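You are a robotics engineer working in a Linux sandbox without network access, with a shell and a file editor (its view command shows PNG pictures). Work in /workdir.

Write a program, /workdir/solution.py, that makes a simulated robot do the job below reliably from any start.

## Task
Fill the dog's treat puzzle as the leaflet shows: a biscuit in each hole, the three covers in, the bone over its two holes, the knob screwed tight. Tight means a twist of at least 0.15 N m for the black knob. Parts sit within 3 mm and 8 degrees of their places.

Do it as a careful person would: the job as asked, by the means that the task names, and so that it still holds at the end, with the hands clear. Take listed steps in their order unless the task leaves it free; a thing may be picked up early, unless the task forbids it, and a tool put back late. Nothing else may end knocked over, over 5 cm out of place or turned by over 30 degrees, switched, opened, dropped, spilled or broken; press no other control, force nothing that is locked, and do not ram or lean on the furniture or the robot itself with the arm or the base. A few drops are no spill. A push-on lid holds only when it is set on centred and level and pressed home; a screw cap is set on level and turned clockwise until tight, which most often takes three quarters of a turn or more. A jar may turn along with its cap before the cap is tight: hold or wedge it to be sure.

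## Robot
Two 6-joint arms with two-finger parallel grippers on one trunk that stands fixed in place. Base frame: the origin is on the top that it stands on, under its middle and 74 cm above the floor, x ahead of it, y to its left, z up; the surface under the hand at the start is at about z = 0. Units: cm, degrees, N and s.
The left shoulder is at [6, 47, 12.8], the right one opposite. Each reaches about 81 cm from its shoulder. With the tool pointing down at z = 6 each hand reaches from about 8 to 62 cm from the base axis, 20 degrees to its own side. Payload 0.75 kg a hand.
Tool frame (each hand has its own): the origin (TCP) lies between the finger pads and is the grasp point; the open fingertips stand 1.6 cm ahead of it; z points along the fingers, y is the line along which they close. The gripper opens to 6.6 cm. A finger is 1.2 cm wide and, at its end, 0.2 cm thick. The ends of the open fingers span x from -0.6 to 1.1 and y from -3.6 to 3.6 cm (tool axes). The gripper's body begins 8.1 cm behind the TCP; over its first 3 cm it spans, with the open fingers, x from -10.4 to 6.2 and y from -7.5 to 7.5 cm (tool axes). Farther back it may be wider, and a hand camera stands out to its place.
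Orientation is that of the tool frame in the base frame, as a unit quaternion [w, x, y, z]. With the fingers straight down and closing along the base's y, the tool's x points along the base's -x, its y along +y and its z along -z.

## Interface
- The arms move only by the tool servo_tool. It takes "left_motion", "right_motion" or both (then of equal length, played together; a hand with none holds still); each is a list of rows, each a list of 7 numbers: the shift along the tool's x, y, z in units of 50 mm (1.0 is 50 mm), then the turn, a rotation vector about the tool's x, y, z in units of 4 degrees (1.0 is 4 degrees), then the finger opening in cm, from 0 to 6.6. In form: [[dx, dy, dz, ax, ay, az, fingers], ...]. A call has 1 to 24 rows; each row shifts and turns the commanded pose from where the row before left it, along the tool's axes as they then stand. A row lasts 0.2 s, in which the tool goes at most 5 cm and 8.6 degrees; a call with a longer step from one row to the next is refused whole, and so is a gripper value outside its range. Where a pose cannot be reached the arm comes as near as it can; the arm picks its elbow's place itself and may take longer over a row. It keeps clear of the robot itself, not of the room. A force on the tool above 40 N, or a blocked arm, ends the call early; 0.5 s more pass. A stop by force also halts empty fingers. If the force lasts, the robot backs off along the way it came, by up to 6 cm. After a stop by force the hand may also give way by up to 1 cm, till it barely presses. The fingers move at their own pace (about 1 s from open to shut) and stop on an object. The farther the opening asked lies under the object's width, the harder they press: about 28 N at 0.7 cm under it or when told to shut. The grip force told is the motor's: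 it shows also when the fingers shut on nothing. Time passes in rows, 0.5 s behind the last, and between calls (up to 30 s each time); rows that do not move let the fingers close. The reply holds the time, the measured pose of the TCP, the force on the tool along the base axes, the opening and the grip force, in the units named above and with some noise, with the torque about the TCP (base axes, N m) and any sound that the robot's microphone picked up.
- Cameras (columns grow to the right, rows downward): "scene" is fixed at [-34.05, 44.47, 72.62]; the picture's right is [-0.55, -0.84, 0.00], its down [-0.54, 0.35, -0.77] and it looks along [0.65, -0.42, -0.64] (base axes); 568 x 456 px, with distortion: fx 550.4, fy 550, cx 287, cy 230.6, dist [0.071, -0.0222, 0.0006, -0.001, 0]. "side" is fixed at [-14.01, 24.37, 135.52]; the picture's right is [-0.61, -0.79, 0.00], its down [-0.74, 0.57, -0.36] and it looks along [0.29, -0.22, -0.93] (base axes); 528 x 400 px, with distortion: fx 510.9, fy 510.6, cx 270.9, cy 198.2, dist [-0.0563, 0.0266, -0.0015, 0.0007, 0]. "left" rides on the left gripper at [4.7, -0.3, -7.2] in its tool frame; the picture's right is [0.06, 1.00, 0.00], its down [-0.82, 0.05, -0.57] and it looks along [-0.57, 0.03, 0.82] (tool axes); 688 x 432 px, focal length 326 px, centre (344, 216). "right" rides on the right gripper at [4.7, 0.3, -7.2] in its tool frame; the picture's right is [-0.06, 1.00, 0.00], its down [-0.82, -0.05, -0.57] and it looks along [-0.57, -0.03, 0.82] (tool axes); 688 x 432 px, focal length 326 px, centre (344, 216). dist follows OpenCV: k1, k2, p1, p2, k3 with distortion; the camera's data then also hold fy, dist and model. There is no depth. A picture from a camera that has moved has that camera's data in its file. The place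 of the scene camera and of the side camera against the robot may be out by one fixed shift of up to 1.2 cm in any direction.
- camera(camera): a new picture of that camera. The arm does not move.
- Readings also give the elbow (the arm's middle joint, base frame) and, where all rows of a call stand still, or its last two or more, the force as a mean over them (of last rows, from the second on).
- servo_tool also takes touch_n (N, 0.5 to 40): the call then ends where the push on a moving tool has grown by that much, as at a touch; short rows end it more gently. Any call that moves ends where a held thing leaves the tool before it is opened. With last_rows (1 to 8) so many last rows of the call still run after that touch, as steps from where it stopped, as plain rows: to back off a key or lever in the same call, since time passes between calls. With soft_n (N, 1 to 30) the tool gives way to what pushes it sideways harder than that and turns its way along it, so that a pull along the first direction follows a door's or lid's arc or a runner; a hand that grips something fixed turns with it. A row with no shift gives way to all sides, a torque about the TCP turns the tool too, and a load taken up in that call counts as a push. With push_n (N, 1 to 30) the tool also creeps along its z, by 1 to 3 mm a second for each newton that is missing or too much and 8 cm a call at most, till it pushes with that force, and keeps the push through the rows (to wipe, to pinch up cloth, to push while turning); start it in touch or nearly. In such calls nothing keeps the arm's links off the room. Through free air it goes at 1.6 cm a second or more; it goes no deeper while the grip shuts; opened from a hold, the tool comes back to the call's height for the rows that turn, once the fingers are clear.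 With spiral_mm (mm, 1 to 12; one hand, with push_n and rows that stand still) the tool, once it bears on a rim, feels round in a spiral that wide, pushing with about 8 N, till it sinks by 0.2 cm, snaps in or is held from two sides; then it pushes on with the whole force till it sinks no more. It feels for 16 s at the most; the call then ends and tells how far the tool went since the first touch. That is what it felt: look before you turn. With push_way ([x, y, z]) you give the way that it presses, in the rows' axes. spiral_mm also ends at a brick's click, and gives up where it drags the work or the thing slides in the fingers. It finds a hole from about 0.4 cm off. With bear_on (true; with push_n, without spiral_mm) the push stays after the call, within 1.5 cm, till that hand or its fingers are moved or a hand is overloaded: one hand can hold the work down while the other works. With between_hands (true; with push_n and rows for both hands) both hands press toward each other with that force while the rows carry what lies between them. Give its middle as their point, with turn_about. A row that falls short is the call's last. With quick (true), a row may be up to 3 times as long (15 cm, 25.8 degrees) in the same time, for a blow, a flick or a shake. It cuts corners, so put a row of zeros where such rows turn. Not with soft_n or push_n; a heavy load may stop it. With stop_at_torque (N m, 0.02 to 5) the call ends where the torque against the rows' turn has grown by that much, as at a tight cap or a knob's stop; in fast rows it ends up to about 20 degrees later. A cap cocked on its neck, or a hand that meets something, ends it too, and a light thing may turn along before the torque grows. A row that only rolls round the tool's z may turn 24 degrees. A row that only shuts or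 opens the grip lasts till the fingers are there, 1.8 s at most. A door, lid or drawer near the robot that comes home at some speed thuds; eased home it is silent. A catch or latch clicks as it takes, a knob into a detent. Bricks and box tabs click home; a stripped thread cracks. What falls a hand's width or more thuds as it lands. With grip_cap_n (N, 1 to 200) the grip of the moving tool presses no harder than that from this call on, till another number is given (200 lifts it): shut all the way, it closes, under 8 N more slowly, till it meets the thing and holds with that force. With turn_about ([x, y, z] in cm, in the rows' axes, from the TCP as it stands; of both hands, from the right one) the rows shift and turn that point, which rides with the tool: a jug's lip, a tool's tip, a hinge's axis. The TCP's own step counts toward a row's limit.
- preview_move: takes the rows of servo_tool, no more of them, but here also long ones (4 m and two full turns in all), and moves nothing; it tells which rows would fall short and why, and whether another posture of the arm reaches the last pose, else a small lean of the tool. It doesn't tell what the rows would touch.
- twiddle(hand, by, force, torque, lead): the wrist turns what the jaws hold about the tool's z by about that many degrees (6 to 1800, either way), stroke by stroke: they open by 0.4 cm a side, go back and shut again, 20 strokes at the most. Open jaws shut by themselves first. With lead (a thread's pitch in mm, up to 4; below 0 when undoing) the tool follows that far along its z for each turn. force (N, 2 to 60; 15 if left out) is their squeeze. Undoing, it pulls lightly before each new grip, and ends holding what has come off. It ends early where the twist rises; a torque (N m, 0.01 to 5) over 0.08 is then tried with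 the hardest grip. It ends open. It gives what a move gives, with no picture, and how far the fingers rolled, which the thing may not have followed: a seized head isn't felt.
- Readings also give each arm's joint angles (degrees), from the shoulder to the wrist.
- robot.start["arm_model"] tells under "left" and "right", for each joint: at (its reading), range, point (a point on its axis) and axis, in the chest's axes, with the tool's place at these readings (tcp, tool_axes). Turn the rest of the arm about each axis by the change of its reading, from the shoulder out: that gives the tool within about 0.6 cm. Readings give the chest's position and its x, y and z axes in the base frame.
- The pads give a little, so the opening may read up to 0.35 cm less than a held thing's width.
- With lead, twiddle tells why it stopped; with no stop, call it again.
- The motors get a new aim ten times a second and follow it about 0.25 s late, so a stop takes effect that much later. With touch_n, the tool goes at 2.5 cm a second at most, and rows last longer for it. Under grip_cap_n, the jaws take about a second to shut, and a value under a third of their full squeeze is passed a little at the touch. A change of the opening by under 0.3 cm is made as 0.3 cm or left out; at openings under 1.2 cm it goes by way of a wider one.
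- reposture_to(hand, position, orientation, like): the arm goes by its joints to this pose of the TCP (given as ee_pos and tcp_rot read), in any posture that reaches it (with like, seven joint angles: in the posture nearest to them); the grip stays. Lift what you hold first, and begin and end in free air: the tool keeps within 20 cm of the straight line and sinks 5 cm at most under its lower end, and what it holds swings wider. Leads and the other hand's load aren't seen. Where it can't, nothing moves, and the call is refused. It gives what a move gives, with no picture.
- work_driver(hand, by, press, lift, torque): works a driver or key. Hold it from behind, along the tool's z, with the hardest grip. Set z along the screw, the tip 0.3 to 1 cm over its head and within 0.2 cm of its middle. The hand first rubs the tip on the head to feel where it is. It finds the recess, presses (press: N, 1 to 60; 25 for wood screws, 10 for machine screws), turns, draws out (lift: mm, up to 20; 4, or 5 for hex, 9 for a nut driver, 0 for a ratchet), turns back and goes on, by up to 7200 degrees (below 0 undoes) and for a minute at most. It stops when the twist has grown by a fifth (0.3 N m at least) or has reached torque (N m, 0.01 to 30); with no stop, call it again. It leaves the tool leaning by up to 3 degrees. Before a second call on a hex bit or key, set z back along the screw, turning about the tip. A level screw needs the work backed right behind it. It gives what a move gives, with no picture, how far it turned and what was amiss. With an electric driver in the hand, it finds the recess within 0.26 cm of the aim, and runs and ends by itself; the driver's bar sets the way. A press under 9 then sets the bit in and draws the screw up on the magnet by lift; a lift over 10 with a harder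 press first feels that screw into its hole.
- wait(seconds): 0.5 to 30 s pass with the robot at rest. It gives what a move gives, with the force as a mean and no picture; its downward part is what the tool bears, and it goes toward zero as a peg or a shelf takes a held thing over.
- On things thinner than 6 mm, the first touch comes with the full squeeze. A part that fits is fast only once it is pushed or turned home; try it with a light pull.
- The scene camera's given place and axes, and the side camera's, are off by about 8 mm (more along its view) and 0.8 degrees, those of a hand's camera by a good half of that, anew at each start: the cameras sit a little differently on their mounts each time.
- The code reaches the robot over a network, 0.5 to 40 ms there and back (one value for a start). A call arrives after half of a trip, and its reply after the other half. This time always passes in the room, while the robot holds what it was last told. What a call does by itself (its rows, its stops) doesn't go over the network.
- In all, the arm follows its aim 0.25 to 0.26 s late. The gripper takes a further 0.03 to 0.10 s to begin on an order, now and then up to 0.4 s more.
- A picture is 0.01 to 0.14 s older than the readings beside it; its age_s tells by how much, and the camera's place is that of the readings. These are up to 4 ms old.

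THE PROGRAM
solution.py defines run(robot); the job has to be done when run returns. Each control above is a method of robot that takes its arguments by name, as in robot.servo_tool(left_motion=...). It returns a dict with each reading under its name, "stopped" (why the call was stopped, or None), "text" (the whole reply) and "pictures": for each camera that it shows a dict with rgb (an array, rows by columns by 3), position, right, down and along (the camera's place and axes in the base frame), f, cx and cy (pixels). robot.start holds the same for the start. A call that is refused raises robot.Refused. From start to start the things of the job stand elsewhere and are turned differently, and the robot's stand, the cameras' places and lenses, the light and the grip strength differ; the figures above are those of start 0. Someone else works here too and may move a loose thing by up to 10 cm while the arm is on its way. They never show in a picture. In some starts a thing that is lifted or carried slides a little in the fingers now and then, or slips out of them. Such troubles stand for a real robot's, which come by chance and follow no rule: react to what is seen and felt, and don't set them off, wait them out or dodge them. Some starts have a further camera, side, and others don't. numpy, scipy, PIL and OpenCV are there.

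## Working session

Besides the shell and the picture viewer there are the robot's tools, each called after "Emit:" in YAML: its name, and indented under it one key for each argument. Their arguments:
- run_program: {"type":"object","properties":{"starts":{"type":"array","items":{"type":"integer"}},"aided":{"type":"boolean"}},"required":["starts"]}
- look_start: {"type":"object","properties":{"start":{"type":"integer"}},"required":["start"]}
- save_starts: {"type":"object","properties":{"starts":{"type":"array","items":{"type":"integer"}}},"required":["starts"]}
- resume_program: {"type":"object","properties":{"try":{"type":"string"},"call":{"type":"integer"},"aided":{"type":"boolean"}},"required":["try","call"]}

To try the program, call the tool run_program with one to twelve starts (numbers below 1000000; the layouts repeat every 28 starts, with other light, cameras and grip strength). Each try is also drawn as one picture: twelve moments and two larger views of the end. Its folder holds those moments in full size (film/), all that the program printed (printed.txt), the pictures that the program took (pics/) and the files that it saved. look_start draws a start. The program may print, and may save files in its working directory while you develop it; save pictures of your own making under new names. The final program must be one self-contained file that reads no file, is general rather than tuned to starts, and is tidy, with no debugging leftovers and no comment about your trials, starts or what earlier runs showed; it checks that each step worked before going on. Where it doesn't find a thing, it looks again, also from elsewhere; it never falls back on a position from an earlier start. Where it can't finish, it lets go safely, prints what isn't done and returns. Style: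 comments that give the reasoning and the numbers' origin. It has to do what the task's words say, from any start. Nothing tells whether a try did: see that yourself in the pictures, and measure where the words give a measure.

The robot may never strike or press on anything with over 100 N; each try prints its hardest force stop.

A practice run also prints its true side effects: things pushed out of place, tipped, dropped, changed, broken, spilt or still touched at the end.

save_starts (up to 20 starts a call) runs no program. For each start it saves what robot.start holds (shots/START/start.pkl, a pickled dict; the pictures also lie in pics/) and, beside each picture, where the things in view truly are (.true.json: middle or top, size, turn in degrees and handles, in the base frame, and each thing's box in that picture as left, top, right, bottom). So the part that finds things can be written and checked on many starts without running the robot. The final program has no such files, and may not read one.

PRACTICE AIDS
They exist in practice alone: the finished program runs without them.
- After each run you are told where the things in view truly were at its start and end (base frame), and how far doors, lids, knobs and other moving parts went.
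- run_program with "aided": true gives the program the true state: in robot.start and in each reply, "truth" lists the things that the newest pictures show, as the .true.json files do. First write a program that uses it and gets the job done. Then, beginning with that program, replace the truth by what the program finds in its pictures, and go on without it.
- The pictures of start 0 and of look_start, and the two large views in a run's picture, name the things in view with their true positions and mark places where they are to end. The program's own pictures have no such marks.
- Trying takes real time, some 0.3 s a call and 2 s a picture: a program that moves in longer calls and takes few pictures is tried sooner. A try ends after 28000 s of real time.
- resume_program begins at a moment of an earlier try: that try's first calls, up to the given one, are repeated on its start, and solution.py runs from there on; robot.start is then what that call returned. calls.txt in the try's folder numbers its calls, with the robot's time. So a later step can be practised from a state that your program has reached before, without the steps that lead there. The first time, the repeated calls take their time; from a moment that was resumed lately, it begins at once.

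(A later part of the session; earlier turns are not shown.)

View /workdir/view/m1.png

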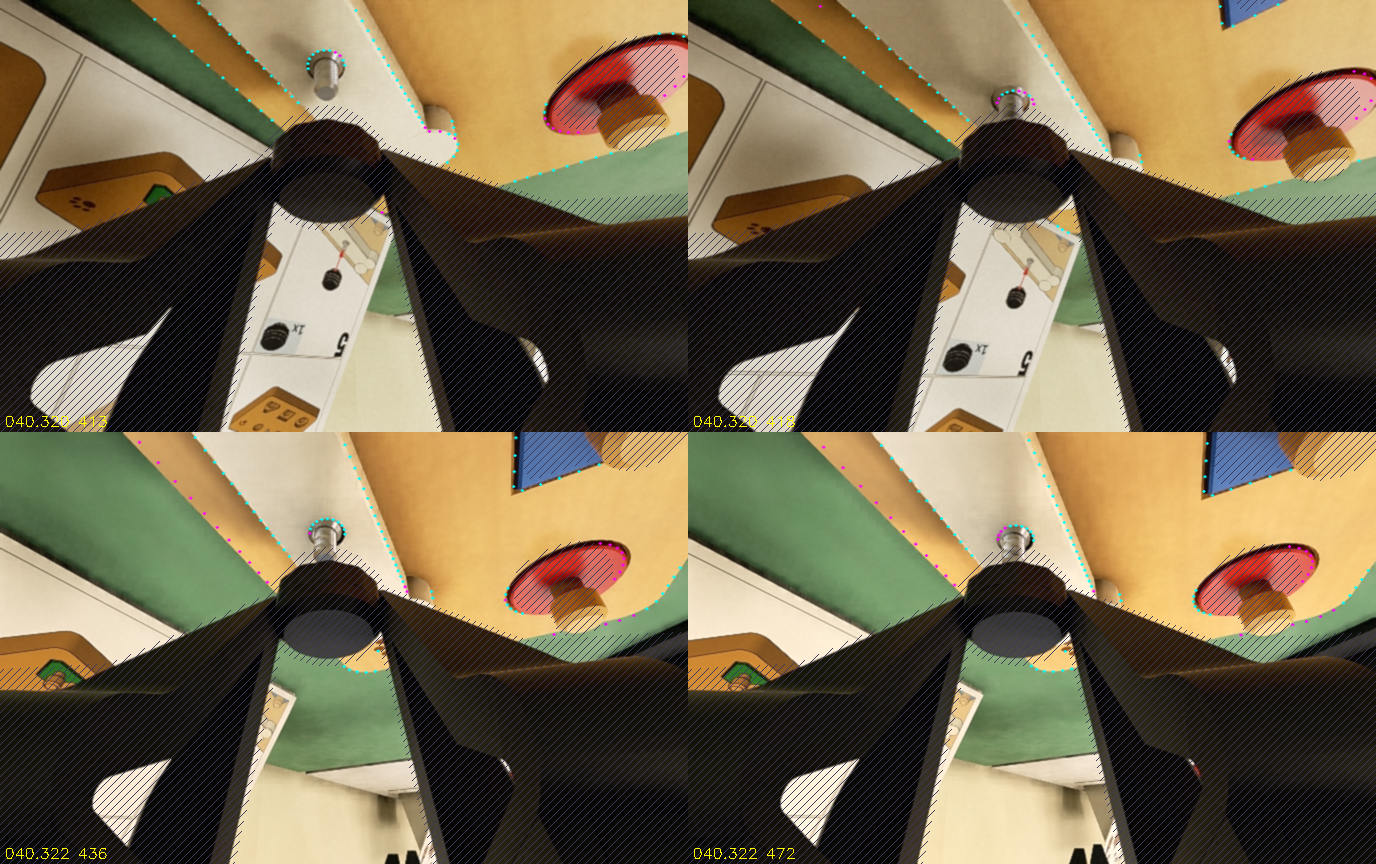

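```bash
cd /workdir; wc -l dev/src/*.py
```

```text
    12 dev/src/00_header.py
   168 dev/src/10_geometry.py
   154 dev/src/20_shapes.py
   147 dev/src/25_things.py
   228 dev/src/30_vision.py
   199 dev/src/40_arm.py
    94 dev/src/50_calibration.py
   320 dev/src/60_scene.py
   294 dev/src/70_plan.py
   626 dev/src/80_job.py
  2242 total
```

```bash
cd /workdir; cat dev/src/80_job.py
```

```text
# ---------------------------------------------------------------------------
# The job.
# ---------------------------------------------------------------------------

# Views of the board for calibration: distance, turn and tilt of the hand.
CALIBRATION_VIEWS = ((24, 0, 0), (22, 50, 18), (22, -50, 18), (17, -20, -12), (15, 70, 0), (13, 0, 22), (12, -65, 0))
OUTLOOKS = ((-30, 22), (-65, 5), (0, 10), (-70, 25), (-45, -10))  # yaw and tilt of the left hand

TIGHT = 0.15  # N m
ATTEMPTS = 12  # at each step, handing over and retaking included


def sits(seat, miss, least_score):
    """One picture tells the height poorly. But a cover that is caught on its rim leans by
    9 degrees, or is turned by more than the 2.6 degrees that its recess allows."""
    lean, turn = (15, 7) if seat.kind is BISCUIT else (5, 7) if seat.kind is BONE else (5, 4)
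    return (miss.score > least_score and norm(miss.pose[:2, 3]) < 0.5 and miss.pose[2, 3] < 1.0
            and lean_of(miss.pose) < lean and abs(yaw_of(miss.pose)) < turn)


class Job:
    def __init__(self, robot):
        self.arms = [Arm(robot, side) for side in SHOULDER]
        self.scene = Scene(self.arms)
        self.holder = self.held = self.hold = None  # an arm, the part in its hand, and its pose in the tool frame
        self.lost = None  # a kind of part and the place at which it left the fingers
        self.calibrations = 0
        self.calibrated = self.tight = self.inspected = False

    # ----- getting about -----

    def go(self, arm, goal, rest=0):
        load = carry(self.hold, self.held.kind.shape.corners()[::3]) if arm is self.holder else None
        points = hand_points(max(arm.opening, arm.gap), load)
        legs = plan_way(arm, goal, points, self.scene.obstacles(arm, near_margin=0.8))
        for leg in legs:
            arm.follow(leg, rest if leg is legs[-1] else 0)

    def park(self, arm):
        """Out of the other arm's way, over the hand's own end of the table."""
        goal = hand_pose(SHOULDER[arm.side] * (1, 0.94, 0) + (32, 0, 18), 0)
        if apart(arm.tool, goal) > 4:
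            self.go(arm, goal)

    def travel(self, arm, goal, rest=1):
        for other in self.arms:
            if other is not arm:
                self.park(other)
        self.go(arm, goal, rest)

    def look_from(self, arm, tool):
        """A picture from a pose, or None if the arm does not get there."""
        if arm is not self.holder:
            arm.opening = OPEN
        try:
            self.travel(arm, tool, rest=2)
        except Setback:
            if self.holder is not None:
                raise
            return None
        return arm.look()

    def look_at(self, target, distance, turn=0.0, tilt=0.0, arm=None):
        arm = arm or next(arm for arm in self.arms if arm.side == nearest_side(target))
        tool = viewpoint(arm, target, distance, self.scene.obstacles(arm, with_other_arm=False), turn, tilt)
        return None if tool is None else self.look_from(arm, tool)

    # ----- getting to know the arms and the table -----

    def calibrate(self):
        scene, calibration, shots = self.scene, Calibration(self.arms), []
        self.calibrations += 1

        def use(shot):
            if shot is None:
                return
            shots.append(shot)
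            calibration.add_fingers(shot)
            view = shot.view()
            scene.see_leaflet(view)
            fit = find_board(view, [3, 3, 2, 5, 5, 5])
            if fit is not None:
                calibration.add_board(shot, view, fit)
                scene.board = calibration.solve()

        for arm in self.arms:
            arm.bend_elbow()
            self.park(arm)
        for arm in self.arms[::1 if self.calibrations % 2 else -1]:
            # First a look across the table from well back, for the leaflet and the board.
            sign = np.sign(SHOULDER[arm.side][1])
            for yaw, tilt in OUTLOOKS:
                use(self.look_from(arm, hand_pose((26, 20 * sign, 26), yaw * sign, tilt)))
                if calibration.boards and scene.leaflet is not None:
                    break
            if not calibration.boards:
                raise Setback("the board is not to be seen")
            for distance, turn, tilt in CALIBRATION_VIEWS:
                use(self.look_at(scene.board[:3, 3], distance, turn, tilt, arm))
            arm.fingers(2.5)
            calibration.add_fingers(arm.look())
        scene.board = calibration.solve()
        if not calibration.is_complete():
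            raise Setback("an arm has not seen enough of the board and of its fingers")
        if not calibration.agrees() and self.calibrations < 3:
            raise Setback("the pictures of the board do not agree")
        self.calibrated, scene.doubt, scene.leaflet_votes = True, 0.0, 0
        views = [shot.view() for shot in shots]
        for view in views:
            scene.see_leaflet(view)
        for shot, view in zip(shots, views):
            scene.survey(view, shot.arm)

    def see_board(self, arm):
        """Finds the board again after it was not where it was expected."""
        for distance, turn in ((22, 0), (30, 45), (30, -45)):
            shot = self.look_at(self.scene.board[:3, 3], distance, turn, arm=arm)
            if shot is not None and self.scene.track_board(self.without_load(shot)):
                return
        raise Setback("the board is not to be seen")

    def search(self, kind, near, rounds=3):
        """Looks over the table, from near outwards, until one more part of the kind shows.
        The first round looks for parts that stand as they should, unless one is known to have fallen."""
        scene = self.scene
        known = scene.count(kind)
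        for number, turn in enumerate((0, 60, -60)[:rounds]):
            if number:
                scene.unseen[:] = True
            examined = []
            while scene.unseen.any():
                spots = scene.spots[scene.unseen]
                first = spots[np.argmin(norm(spots[:, :2] - near[:2], axis=1))]
                scene.unseen &= norm(scene.spots - first, axis=1) > 5
                shot = self.look_at(spots[norm(spots - first, axis=1) < 16].mean(0), 26, turn)
                if shot is None:
                    continue
                view = shot.view()
                scene.track_board(view)
                scene.survey(view, shot.arm)
                for place in scene.suspects(view, shot.arm, kind) if number or kind in scene.fallen else ():
                    if scene.count(kind) == known and all(norm(place - old) > 2 for old in examined):
                        examined.append(place)
                        self.examine(kind, place, turn)
                if scene.count(kind) > known:
                    return True
        return False

    def examine(self, kind, place, turn):
        """A close look at what may be a fallen part, which may even have fallen into a seat."""
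        scene, shot = self.scene, self.look_at(place, 12, turn)
        if shot is None:
            return
        view = shot.view()
        scene.track_board(view)
        for seat in scene.seats:
            near = norm((scene.board @ seat.local)[:2, 3] - place[:2]) < 3
            if seat.kind is kind and near and not seat.filled and sits(seat, scene.seat_miss(view, seat), 0.6):
                seat.filled = True
                scene.fallen.discard(kind)
                return
        for patch in scene.suspects(view, shot.arm, kind):
            found = locate_fallen(view, kind, patch) if norm((patch - place)[:2]) < 2 + kind.radius else None
            if found is not None:
                scene.enter(kind, found)
                scene.fallen.discard(kind)
                return

    def lose(self, kind, place):
        self.lost = kind, place
        self.scene.fallen.add(kind)

    # ----- taking a part -----

    def sight(self, arm, thing, radius):
        """Measures a part's place afresh. Raises a setback if it has gone or been moved."""
        scene, view = self.scene, arm.look().view()
        found = locate(view, thing.kind, thing.pose, radius, any_yaw=radius > 1)
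        if found is None:
            scene.loose.remove(thing)
            scene.distrust(thing.pose[:3, 3], 16)
            if lean_of(thing.pose) > 1 or scene.on_board(thing.pose[:3, 3]):
                self.lose(thing.kind, thing.pose[:3, 3])
        if found is None or radius > 1:
            scene.survey(view, arm)
        if found is None:
            raise Setback(f"the {thing.kind.name} is not where it was")
        scene.enter(thing.kind, found)

    def take(self, arm, thing, grip):
        kind, scene = thing.kind, self.scene
        arm.opening = OPEN
        self.travel(arm, hover(arm, thing.pose @ grip, CARRY_HEIGHT + 1 - kind.tips, along_fingers=True))
        self.sight(arm, thing, 2.0)
        opening = kind.width + 2 * SIDE_ROOM
        if strain(arm, thing.pose @ grip, 1.5, hand_points(opening), scene.obstacles(arm, but=thing), 0) == np.inf:
            raise Setback(f"there is no room to grip the {kind.name} this way")
        arm.opening = opening
        above = carry(thing.pose, kind.shape.corners())[:, 2].max() - carry(thing.pose @ grip, PAD)[2]
        arm.straight(hover(arm, thing.pose @ grip, above + 1.9, along_fingers=True), rest=1)
        self.sight(arm, thing, 0.8)
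        pads, up = carry(thing.pose @ grip, PAD), way_up(arm, thing.pose @ grip)
        arm.settle(pads + 0.5 * up, 0.15, 0.3, PAD, tries=2)
        if not arm.settle(pads, 0.08, 0.1, PAD) and norm(pads - carry(arm.tool, PAD)) > 0.25:
            raise Setback(f"the fingers did not get round the {kind.name}")
        arm.fingers(0, kind.squeeze)
        self.holder, self.held, self.hold = arm, thing, inv(arm.tool) @ thing.pose
        scene.loose.remove(thing)
        self.check_grip()
        arm.shift_to(arm.tool[:3, 3] + 1.4 * up)
        arm.straight(hover(arm, arm.tool, max(CARRY_HEIGHT - 0.7 - kind.lowest(thing.pose), 3)))
        self.check_grip()

    def gripping(self):
        """The pads give by up to 0.35 cm."""
        return -0.55 < self.holder.gap - self.held.kind.width < 0.25

    def check_grip(self):
        if not self.gripping():
            raise Setback(f"the {self.held.kind.name} is not in the fingers")

    # ----- setting it down -----

    def without_load(self, shot):
        view = shot.view()
        return view if self.held is None else view.hiding(self.held.kind.shape.corners_at(shot.tool() @ self.hold), 6)

    def measure_hold(self, shot):
        """Finds how the part now sits in the fingers. It may slide and pivot between the pads,
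        but they keep its axis in the plane midway between them."""
        kind, tool, view = self.held.kind, shot.tool(), shot.view()
        gripped = carry(self.hold, (kind.tips + 0.4) * UP)
        square = rot_from_vector(np.degrees(np.cross(self.hold[:3, 2], self.hold[:3, 2] * (1, 0, 1))))
        hold = moved(pivoted(self.hold, square, gripped), (0, -gripped[1], 0))
        spread = [0.5, 0.04, 0.5, 0.7, 6, 6 if kind in RECESSES and kind.period else 1.5]

        def slid(angle, across, out):
            return tool @ moved(pivoted(hold, rot_y(angle), gripped), (across, 0, out))

        def merit(fit):
            """Of two fits that are about as good, the one that has pivoted less is the likelier."""
            return fit.count * fit.score * (1 - 0.01 * min(norm(step_between(tool @ hold, fit.pose)[3:]), 10))

        # The two edges of a bevel are easily taken for each other, so the fit is begun many times.
        starts = itertools.product((0, 8, -8), (0, 0.15, -0.15, 0.3, -0.3), (0, 0.3, -0.3))
        fits = [fit_shape(view, kind.shape, tool @ hold, spread, slid(*start), (4, 2, 2), tool[:3, :3]) for start in starts]
        if max(fits, key=merit).score < 0.7:
            poses = [slid(angle, 0, out) for angle in range(-60, 61, 12) for out in (0, 0.5)]
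            for start in match_poses(view, kind.shape, poses, 1.2)[:8]:
                aside = carry(inv(tool) @ start, (kind.tips + 0.4) * UP)[1]
                fits.append(fit_shape(view, kind.shape, moved(start, -aside * tool[:3, 1]), spread, axes=tool[:3, :3]))
        best = max(fits, key=merit)
        if best.score < 0.5:
            return False
        self.hold = inv(tool) @ best.pose
        return True

    def look_with_load(self, arm):
        """Measures the held part and the board in one picture. False if the board was not found."""
        shot = arm.look()
        self.check_grip()
        if not self.measure_hold(shot):
            raise Setback(f"the {self.held.kind.name} cannot be made out in the fingers")
        return self.scene.track_board(self.without_load(shot))

    def over_seat(self, seat, turn, height):
        return self.scene.board @ upright(*seat.local[:2, 3], height, turn)

    def line_up(self, arm, seat, turn):
        """Brings the part to just over its seat, level and turned to fit."""
        wanted = functools.partial(self.over_seat, seat, turn)
        for _ in range(4):
            goal = wanted(0)
            above = hover(arm, goal @ inv(self.hold), CARRY_HEIGHT + 0.5 - BOARD_TOP)
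            self.travel(arm, above, rest=2)
            if not self.look_with_load(arm):  # the board has been moved, or the part hides too much of it
                self.see_board(arm)
                self.travel(arm, above)
            if apart(goal, wanted(0)) < 1.0:
                break
        else:
            raise Setback("the board keeps moving")
        height = max(seat.rim, 0) + 0.7
        arm.straight(wanted(height + 0.6) @ inv(self.hold))
        for _ in range(5):
            arm.settle(wanted(height)[:3, 3], 0.1, 0.2, self.hold[:3, 3], tries=3)
            self.look_with_load(arm)
            miss = step_between(wanted(height), arm.tool @ self.hold)
            if norm(miss[3:5]) > 1.5 or (abs(miss[5]) > 1.0 and seat.kind.period):
                arm.straight(wanted(height + 0.4) @ inv(self.hold))
            elif norm(miss[:2]) < 0.25:
                return
        raise Setback(f"the {seat.kind.name} could not be lined up")

    def lower(self, arm, point, place, circles=()):
        """Takes a point of the tool or its load straight down to a place. False if it stays caught on something.

        Friction in the joints reads as up to 5 N on the way down, and the arm gives 1.4 N for
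        each mm, so short steps keep a touch under the 8 N at which a cover pivots in the fingers.
        A part that is caught is led round circles, and slides in when it is pushed the right way.
        From 0.45 cm down its seat guides it, and to steer against that would shove the board.
        """
        circles, limit = list(circles), max(6.5, arm.force[2] + 2.5)
        guided = carry(arm.tool, point)[2] - 0.45
        for _ in range(30):
            at, caught = carry(arm.tool, point), arm.force[2] > limit
            short = (place - at) * (UP if at[2] < guided else 1)
            if short[2] > (-0.3 if caught else -0.15):
< truncated lines 309-322 >
....rim + 0.2, seat.rim - 0.6), (1.7, -0.05)]
        return [(seat.rim + 0.2, (THREAD_START if seat.kind is KNOB else seat.local[2, 3]) - 0.05)]

    def insert(self, arm, seat, turn):
        wanted = functools.partial(self.over_seat, seat, turn)
        for over, down in self.way_in(seat):
            arm.settle(wanted(over)[:3, 3], 0.1 if seat.kind is BISCUIT else 0.06, 0.12, self.hold[:3, 3], tries=8)
            if not self.lower(arm, self.hold[:3, 3], wanted(down)[:3, 3], circles=(0.2, 0.3, 0.45)):
                return False
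        if seat.kind is KNOB:
            if arm.force[2] < 5:  # it has to bear on the thread, and heights are only known to 0.2 cm
                arm.shift_to(arm.tool[:3, 3] - 0.25 * UP)
            self.look_with_load(arm)  # caught on the stud it can pivot in the fingers, which feels like going on
            miss = inv(wanted(THREAD_START)) @ arm.tool @ self.hold
            return norm(miss[:2, 3]) < 0.3 and miss[2, 3] < 0.35 and lean_of(miss) < 6
        return True

    def release(self):
        self.holder = self.held = self.hold = None

    def withdraw(self, arm):
        """Up off a part, and on to where it shows above the open fingers."""
        place = way_out(arm, 2.5)
        if place is not None:
            arm.shift_to(place)
        arm.opening = OPEN
        arm.straight(hover(arm, arm.tool, 5 if place is None else 2.5, along_fingers=True), rest=2)

    def put_in(self, arm, seat, turn):
        kind, scene = seat.kind, self.scene
        for _ in range(3):
            self.line_up(arm, seat, turn)
            if self.insert(arm, seat, turn):
                break
            arm.settle(self.over_seat(seat, turn, max(seat.rim, 0) + 1.0)[:3, 3], 0.5, 0.4, self.hold[:3, 3], tries=3)
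        else:
            raise Setback(f"the {seat.name} does not go in")
        self.check_grip()
        placed = arm.tool @ self.hold
        self.release()
        self.lose(kind, placed[:3, 3])  # until it has been seen to sit
        if kind is KNOB:  # a quarter turn starts the thread
            self.stroke(arm, placed, arm.tool, 100, stop_at_torque=TIGHT)
        opening = kind.width + (0.5 if kind is BISCUIT else 1.0)
        arm.fingers(opening)
        if kind is BISCUIT and arm.gap < opening - 0.2:  # spread inside the hole, they would lift the board
            arm.fingers(kind.width)
            arm.shift_to(arm.tool[:3, 3] + 0.4 * UP)
            arm.fingers(opening)
        self.withdraw(arm)
        view = arm.look().view()
        if not self.check_seat(self.flatten(arm, view, seat) if kind is BISCUIT else view, seat):
            raise Setback(f"the {seat.name} does not sit right")
        self.lost = None
        scene.fallen.discard(kind)

    def flatten(self, arm, view, seat):
        """A dropped biscuit can stay wedged aslant in its hole. The shut fingertips then press its high
        side down, stirring to free it. Returns the last view. The dots tell the lean to within 6 degrees."""
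        for _ in range(3):
            self.scene.track_board(view)
            flat = self.scene.board @ seat.local
            top = biscuit_top(view, flat)
            if top is None or lean_of(top) < 9:
                break
            # 0.55 cm off the middle still leaves the fingers clear of the wall.
            place = carry(flat, BISCUIT.height * UP) - 0.55 * unit(top[:3, 2] * (1, 1, 0))
            arm.fingers(0, BISCUIT.squeeze)
            arm.settle(place + 2.0 * UP, 0.2, 0.3, FINGERTIP, tries=2)
            arm.settle(place + 1.1 * UP, 0.08, 0.15, FINGERTIP)
            self.lower(arm, FINGERTIP, place, circles=(0.3, 0.45, 0.45))
            arm.shift_to(arm.tool[:3, 3] + 1.5 * UP)
            self.withdraw(arm)
            view = arm.look().view()
        return view

    def check_seat(self, view, seat):
        seat.filled = True  # the board is looked for with the part on it
        self.scene.track_board(view)
        seat.filled = sits(seat, self.scene.seat_miss(view, seat), 0.5 if seat.kind is BISCUIT else 0.35)
        return seat.filled

    def put_down(self, arm, goal):
        scene, kind = self.scene, self.held.kind
        self.travel(arm, hover(arm, goal @ inv(self.hold), CARRY_HEIGHT + 0.5), rest=2)
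        shot = arm.look()
        self.check_grip()
        known = self.measure_hold(shot)
        view = self.without_load(shot)
        scene.track_board(view)
        scene.survey(view, arm)
        if scene.obstacles(arm, near_margin=0.3).room(carry(goal, kind.shape.corners())) < 0:
            raise Setback(f"the place for the {kind.name} is not free")
        arm.straight(moved(goal, (1.2 if known else 2.5) * UP) @ inv(self.hold))
        self.lower(arm, self.hold[:3, 3], goal[:3, 3] - 0.05 * UP)
        placed = arm.tool @ self.hold
        self.release()
        self.lose(kind, placed[:3, 3])  # until it has been seen to stand
        arm.fingers(kind.width + 1.0)
        self.withdraw(arm)
        found = locate(arm.look().view(), kind, levelled(goal), 1.0) if known and lean_of(goal) < 20 else None
        if found is not None:
            scene.enter(kind, found)
            self.lost = None
            scene.fallen.discard(kind)

    def set_aside(self, arm):
        """Puts the held part on the table, to take it afresh."""
        scene, thing = self.scene, self.held
        thing.pose = arm.tool @ self.hold
        seat = next(seat for seat in scene.seats if seat.kind is thing.kind and not seat.filled)
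        obstacles = scene.obstacles(arm, with_other_arm=False)
        move = plan_stopover(scene, thing, seat, lambda spot: plan_release(arm, thing.kind, self.hold, spot, obstacles), 20)
        if move.cost == np.inf:
            raise Setback(f"there is no place to put the {thing.kind.name} down")
        self.put_down(arm, move.goal)

    def fill(self, seat):
        """One move of a part towards the seat."""
        scene, kind = self.scene, seat.kind
        if not any(thing.kind is kind for thing in scene.loose):
            if not self.search(kind, scene.board[:3, 3]):
                raise Stuck(f"no {kind.name} is to be seen")
            return
        thing, move, direct = plan_fetch(scene, seat)
        if move.cost == np.inf:  # what is known may be out of date, or the part lie close by something tall
            scene.margin = 0.4
            scene.loose.remove(thing)
            self.lose(kind, thing.pose[:3, 3])
            raise Setback(f"no arm can bring the {kind.name} to its place")
        place = source = thing.pose
        try:
            self.take(move.arm, thing, move.grip)
            if move.goal is None:
                self.set_aside(move.arm)
                return
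            place = move.goal @ upright(0, 0, 0, move.turn)
            if direct:
                self.put_in(move.arm, seat, move.turn)
            else:
                self.put_down(move.arm, place)
        except Setback:
            if self.gripping() if thing is self.held else place is source:  # a slip is no fault of the grip
                move.arm.shunned.append(place @ move.grip)
            raise

    # ----- the knob -----

    def stroke(self, arm, knob, start, angle, step=7.5, **options):
        """Turns the hand on clockwise, along the thread through the pose start. False at a torque stop."""
        about = upright(*knob[:3, 3])
        hand = inv(about) @ start
        turns = np.linspace(0, angle, int(np.ceil(angle / step)) + 1)[1:] - yaw_of(arm.tool @ inv(start))
        tools = [about @ upright(0, 0, -PITCH * turn / 360, -turn) @ hand for turn in turns]
        tools = list(itertools.takewhile(lambda tool: arm.joints_for(moved(tool, 0.5 * UP)) is not None, tools))
        return not tools or arm.follow(tools, learn=False, **options)

    def sight_knob(self, arm, knob, radius):
        found = locate(arm.look().view(), KNOB, knob, radius)
        if found is None:
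            self.scene.seats[-1].filled = False
            self.lose(KNOB, knob[:3, 3])
            raise Setback("the knob is not where it was")
        return upright(*found[:3, 3])

    def wind_back(self, arm, knob, yaw, tilt):
        """Takes the open hand to the start of a stroke. Returns the knob as seen from there."""
        now = polar(arm.side, arm.tool)[3] + heading(arm.side, knob[:3, 3])
        arm.shift_to(arm.tool[:3, 3] + 0.3 * UP)
        arm.follow([moved(knob_grip(turned, tilt), knob[:3, 3] + 0.4 * UP)
                    for turned in np.linspace(now, yaw, int(abs(yaw - now) / 7.5) + 2)], rest=1)
        return self.sight_knob(arm, knob, 0.4)

    def twist(self, arm, knob, steps, enough=np.inf):
        """Turns on in short steps until the wrist reads enough; returns the mean of the last readings."""
        start, torques = arm.tool, []
        while len(torques) < steps and (len(torques) < 3 or np.mean(torques[-3:]) < enough):
            self.stroke(arm, knob, start, 5, step=2.5)
            torques.append(arm.torque[2])
        return np.mean(torques[-3:])

    def tighten(self):
        """Screws the knob down stroke by stroke, and then twists it until the wrist shows it to be tight."""
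        scene, opening = self.scene, KNOB.width + 2 * SIDE_ROOM
        knob = scene.board @ upright(*STUD, (THREAD_START + BONE.height) / 2)
        strokes = {arm: plan_stroke(arm, knob, scene.obstacles(arm, KNOB, with_other_arm=False)) for arm in self.arms}
        arm = max(self.arms, key=lambda arm: strokes[arm][0] - 4 * strokes[arm][2] - apart(arm.tool, knob))
        length, yaw, tilt = strokes[arm]
        if length < 30:
            raise Setback("there is no room to turn the knob")
        arm.opening = opening
        self.travel(arm, hover(arm, moved(knob_grip(yaw, tilt), knob[:3, 3]), 4, along_fingers=True), rest=2)
        knob = self.sight_knob(arm, knob, 1.0)
        arm.straight(moved(knob_grip(yaw, tilt), knob[:3, 3] + 0.5 * UP), length=1.0)
        is_down, waist = False, (KNOB.tips + 0.4) * UP
        for _ in range(60):  # it takes 6 turns, and a stroke is 40 to 320 degrees
            knob = self.wind_back(arm, knob, yaw, tilt)
            idle = self.twist(arm, knob, 3) if is_down else 0.0  # the wrist's own friction, about 0.1 N m
            arm.settle(carry(knob, waist), 0.1, 0.15, carry(inv(knob_grip(yaw, tilt)), waist), tries=6)
            arm.fingers(0, KNOB.squeeze)
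            if arm.gap < KNOB.width - 0.55:
                raise Setback("the knob is not in the fingers")
            if is_down:
                # A stop by torque lets the hand spring back, so the last twist is made without one.
                # Twice the twist that is asked for covers the readings' scatter; the pads slip at about 0.4 N m.
                self.tight = self.twist(arm, knob, 10, idle + 2 * TIGHT) > idle + 1.4 * TIGHT
                is_down = False
            elif self.stroke(arm, knob, arm.tool, length, stop_at_torque=TIGHT):
                knob = moved(knob, -PITCH * length / 360 * UP)
            else:
                is_down = True
            arm.fingers(opening)
            if self.tight:
                break
        self.withdraw(arm)
        if not self.tight or knob[2, 3] > scene.board[2, 3] + BONE.height + 0.3:
            self.tight = False
            raise Setback("the knob does not come down tight on the bone")

    # ----- the steps -----

    def inspect(self):
        """A last look at the covers and the bone, from a second side where one seems amiss."""
        scene = self.scene
        doubtful = [seat for seat in scene.seats if seat.kind not in (BISCUIT, KNOB)]
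        for turn in (0, 50, -50):
            shot = self.look_at(scene.board[:3, 3], 18, turn) if doubtful else None
            if shot is not None and scene.track_board(view := shot.view()):
                doubtful = [seat for seat in doubtful if not sits(seat, scene.seat_miss(view, seat), 0.35)]
        for seat in doubtful:
            seat.filled = False
            if seat.kind is BONE:
                raise Stuck("the bone has turned under the knob")
            self.lose(seat.kind, (scene.board @ seat.local)[:3, 3])
        self.inspected = not doubtful

    def free_hands(self):
        """Sets a held part down, or notes where it was lost, and takes low hands up."""
        if self.holder is not None:
            arm, kind = self.holder, self.held.kind
            arm.play([], 6, learn=False)  # empty fingers need a second to shut
            if self.gripping():
                if kind.lowest(arm.tool @ self.hold) < CARRY_HEIGHT - 1.5 and (place := way_out(arm, 3)) is not None:
                    arm.shift_to(place)
                self.set_aside(arm)
            else:
                self.lose(kind, arm.tool[:3, 3])
                self.release()
        for arm in self.arms:
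            if arm.opening == 0:
                arm.fingers(min(arm.gap + 1.0, OPEN))
            if arm.opening < OPEN and arm.tool[2, 3] < CARRY_HEIGHT + 3:
                self.withdraw(arm)

    def find_lost(self):
        """A fallen part is looked for at once, as it may lie in the way."""
        kind, place = self.lost
        self.scene.distrust(place, 25)
        self.search(kind, place, rounds=1)
        self.lost = None

    def steps_left(self):
        """What is still to do, as (name, action), in order."""
        steps = [] if self.calibrated else [("finding the board", self.calibrate)]
        steps += [(seat.name, functools.partial(self.fill, seat)) for seat in self.scene.seats if not seat.filled]
        steps += [] if self.tight else [("screwing the knob tight", self.tighten)]
        return steps + ([] if self.inspected else [("the last check", self.inspect)])

    def work(self):
        attempts = collections.Counter()
        while steps := self.steps_left():
            name, action = steps[0]
            attempts[name] += 1
            if attempts[name] == 1:
                self.scene.margin = 1.0
                for arm in self.arms:
                    arm.shunned.clear()
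            if attempts[name] > ATTEMPTS:
                raise Stuck(f"{ATTEMPTS} attempts did not do it")
            try:
                self.free_hands()
                if self.lost is not None:
                    self.find_lost()
                else:
                    action()
            except Setback as setback:
                print(f"{name}: {setback}")

    def finish(self):
        for action in [self.free_hands] * 3 + [functools.partial(self.park, arm) for arm in self.arms]:
            try:
                action()
            except Setback as setback:
                print(f"clearing the hands: {setback}")


def run(robot):
    job = Job(robot)
    try:
        job.work()
        print("Done: all parts sit in their places and the knob is tight.")
    except Stuck as reason:
        print(f"Giving up, as {reason}. Not done: {', '.join(name for name, _ in job.steps_left())}.")
    finally:
        job.finish()
```

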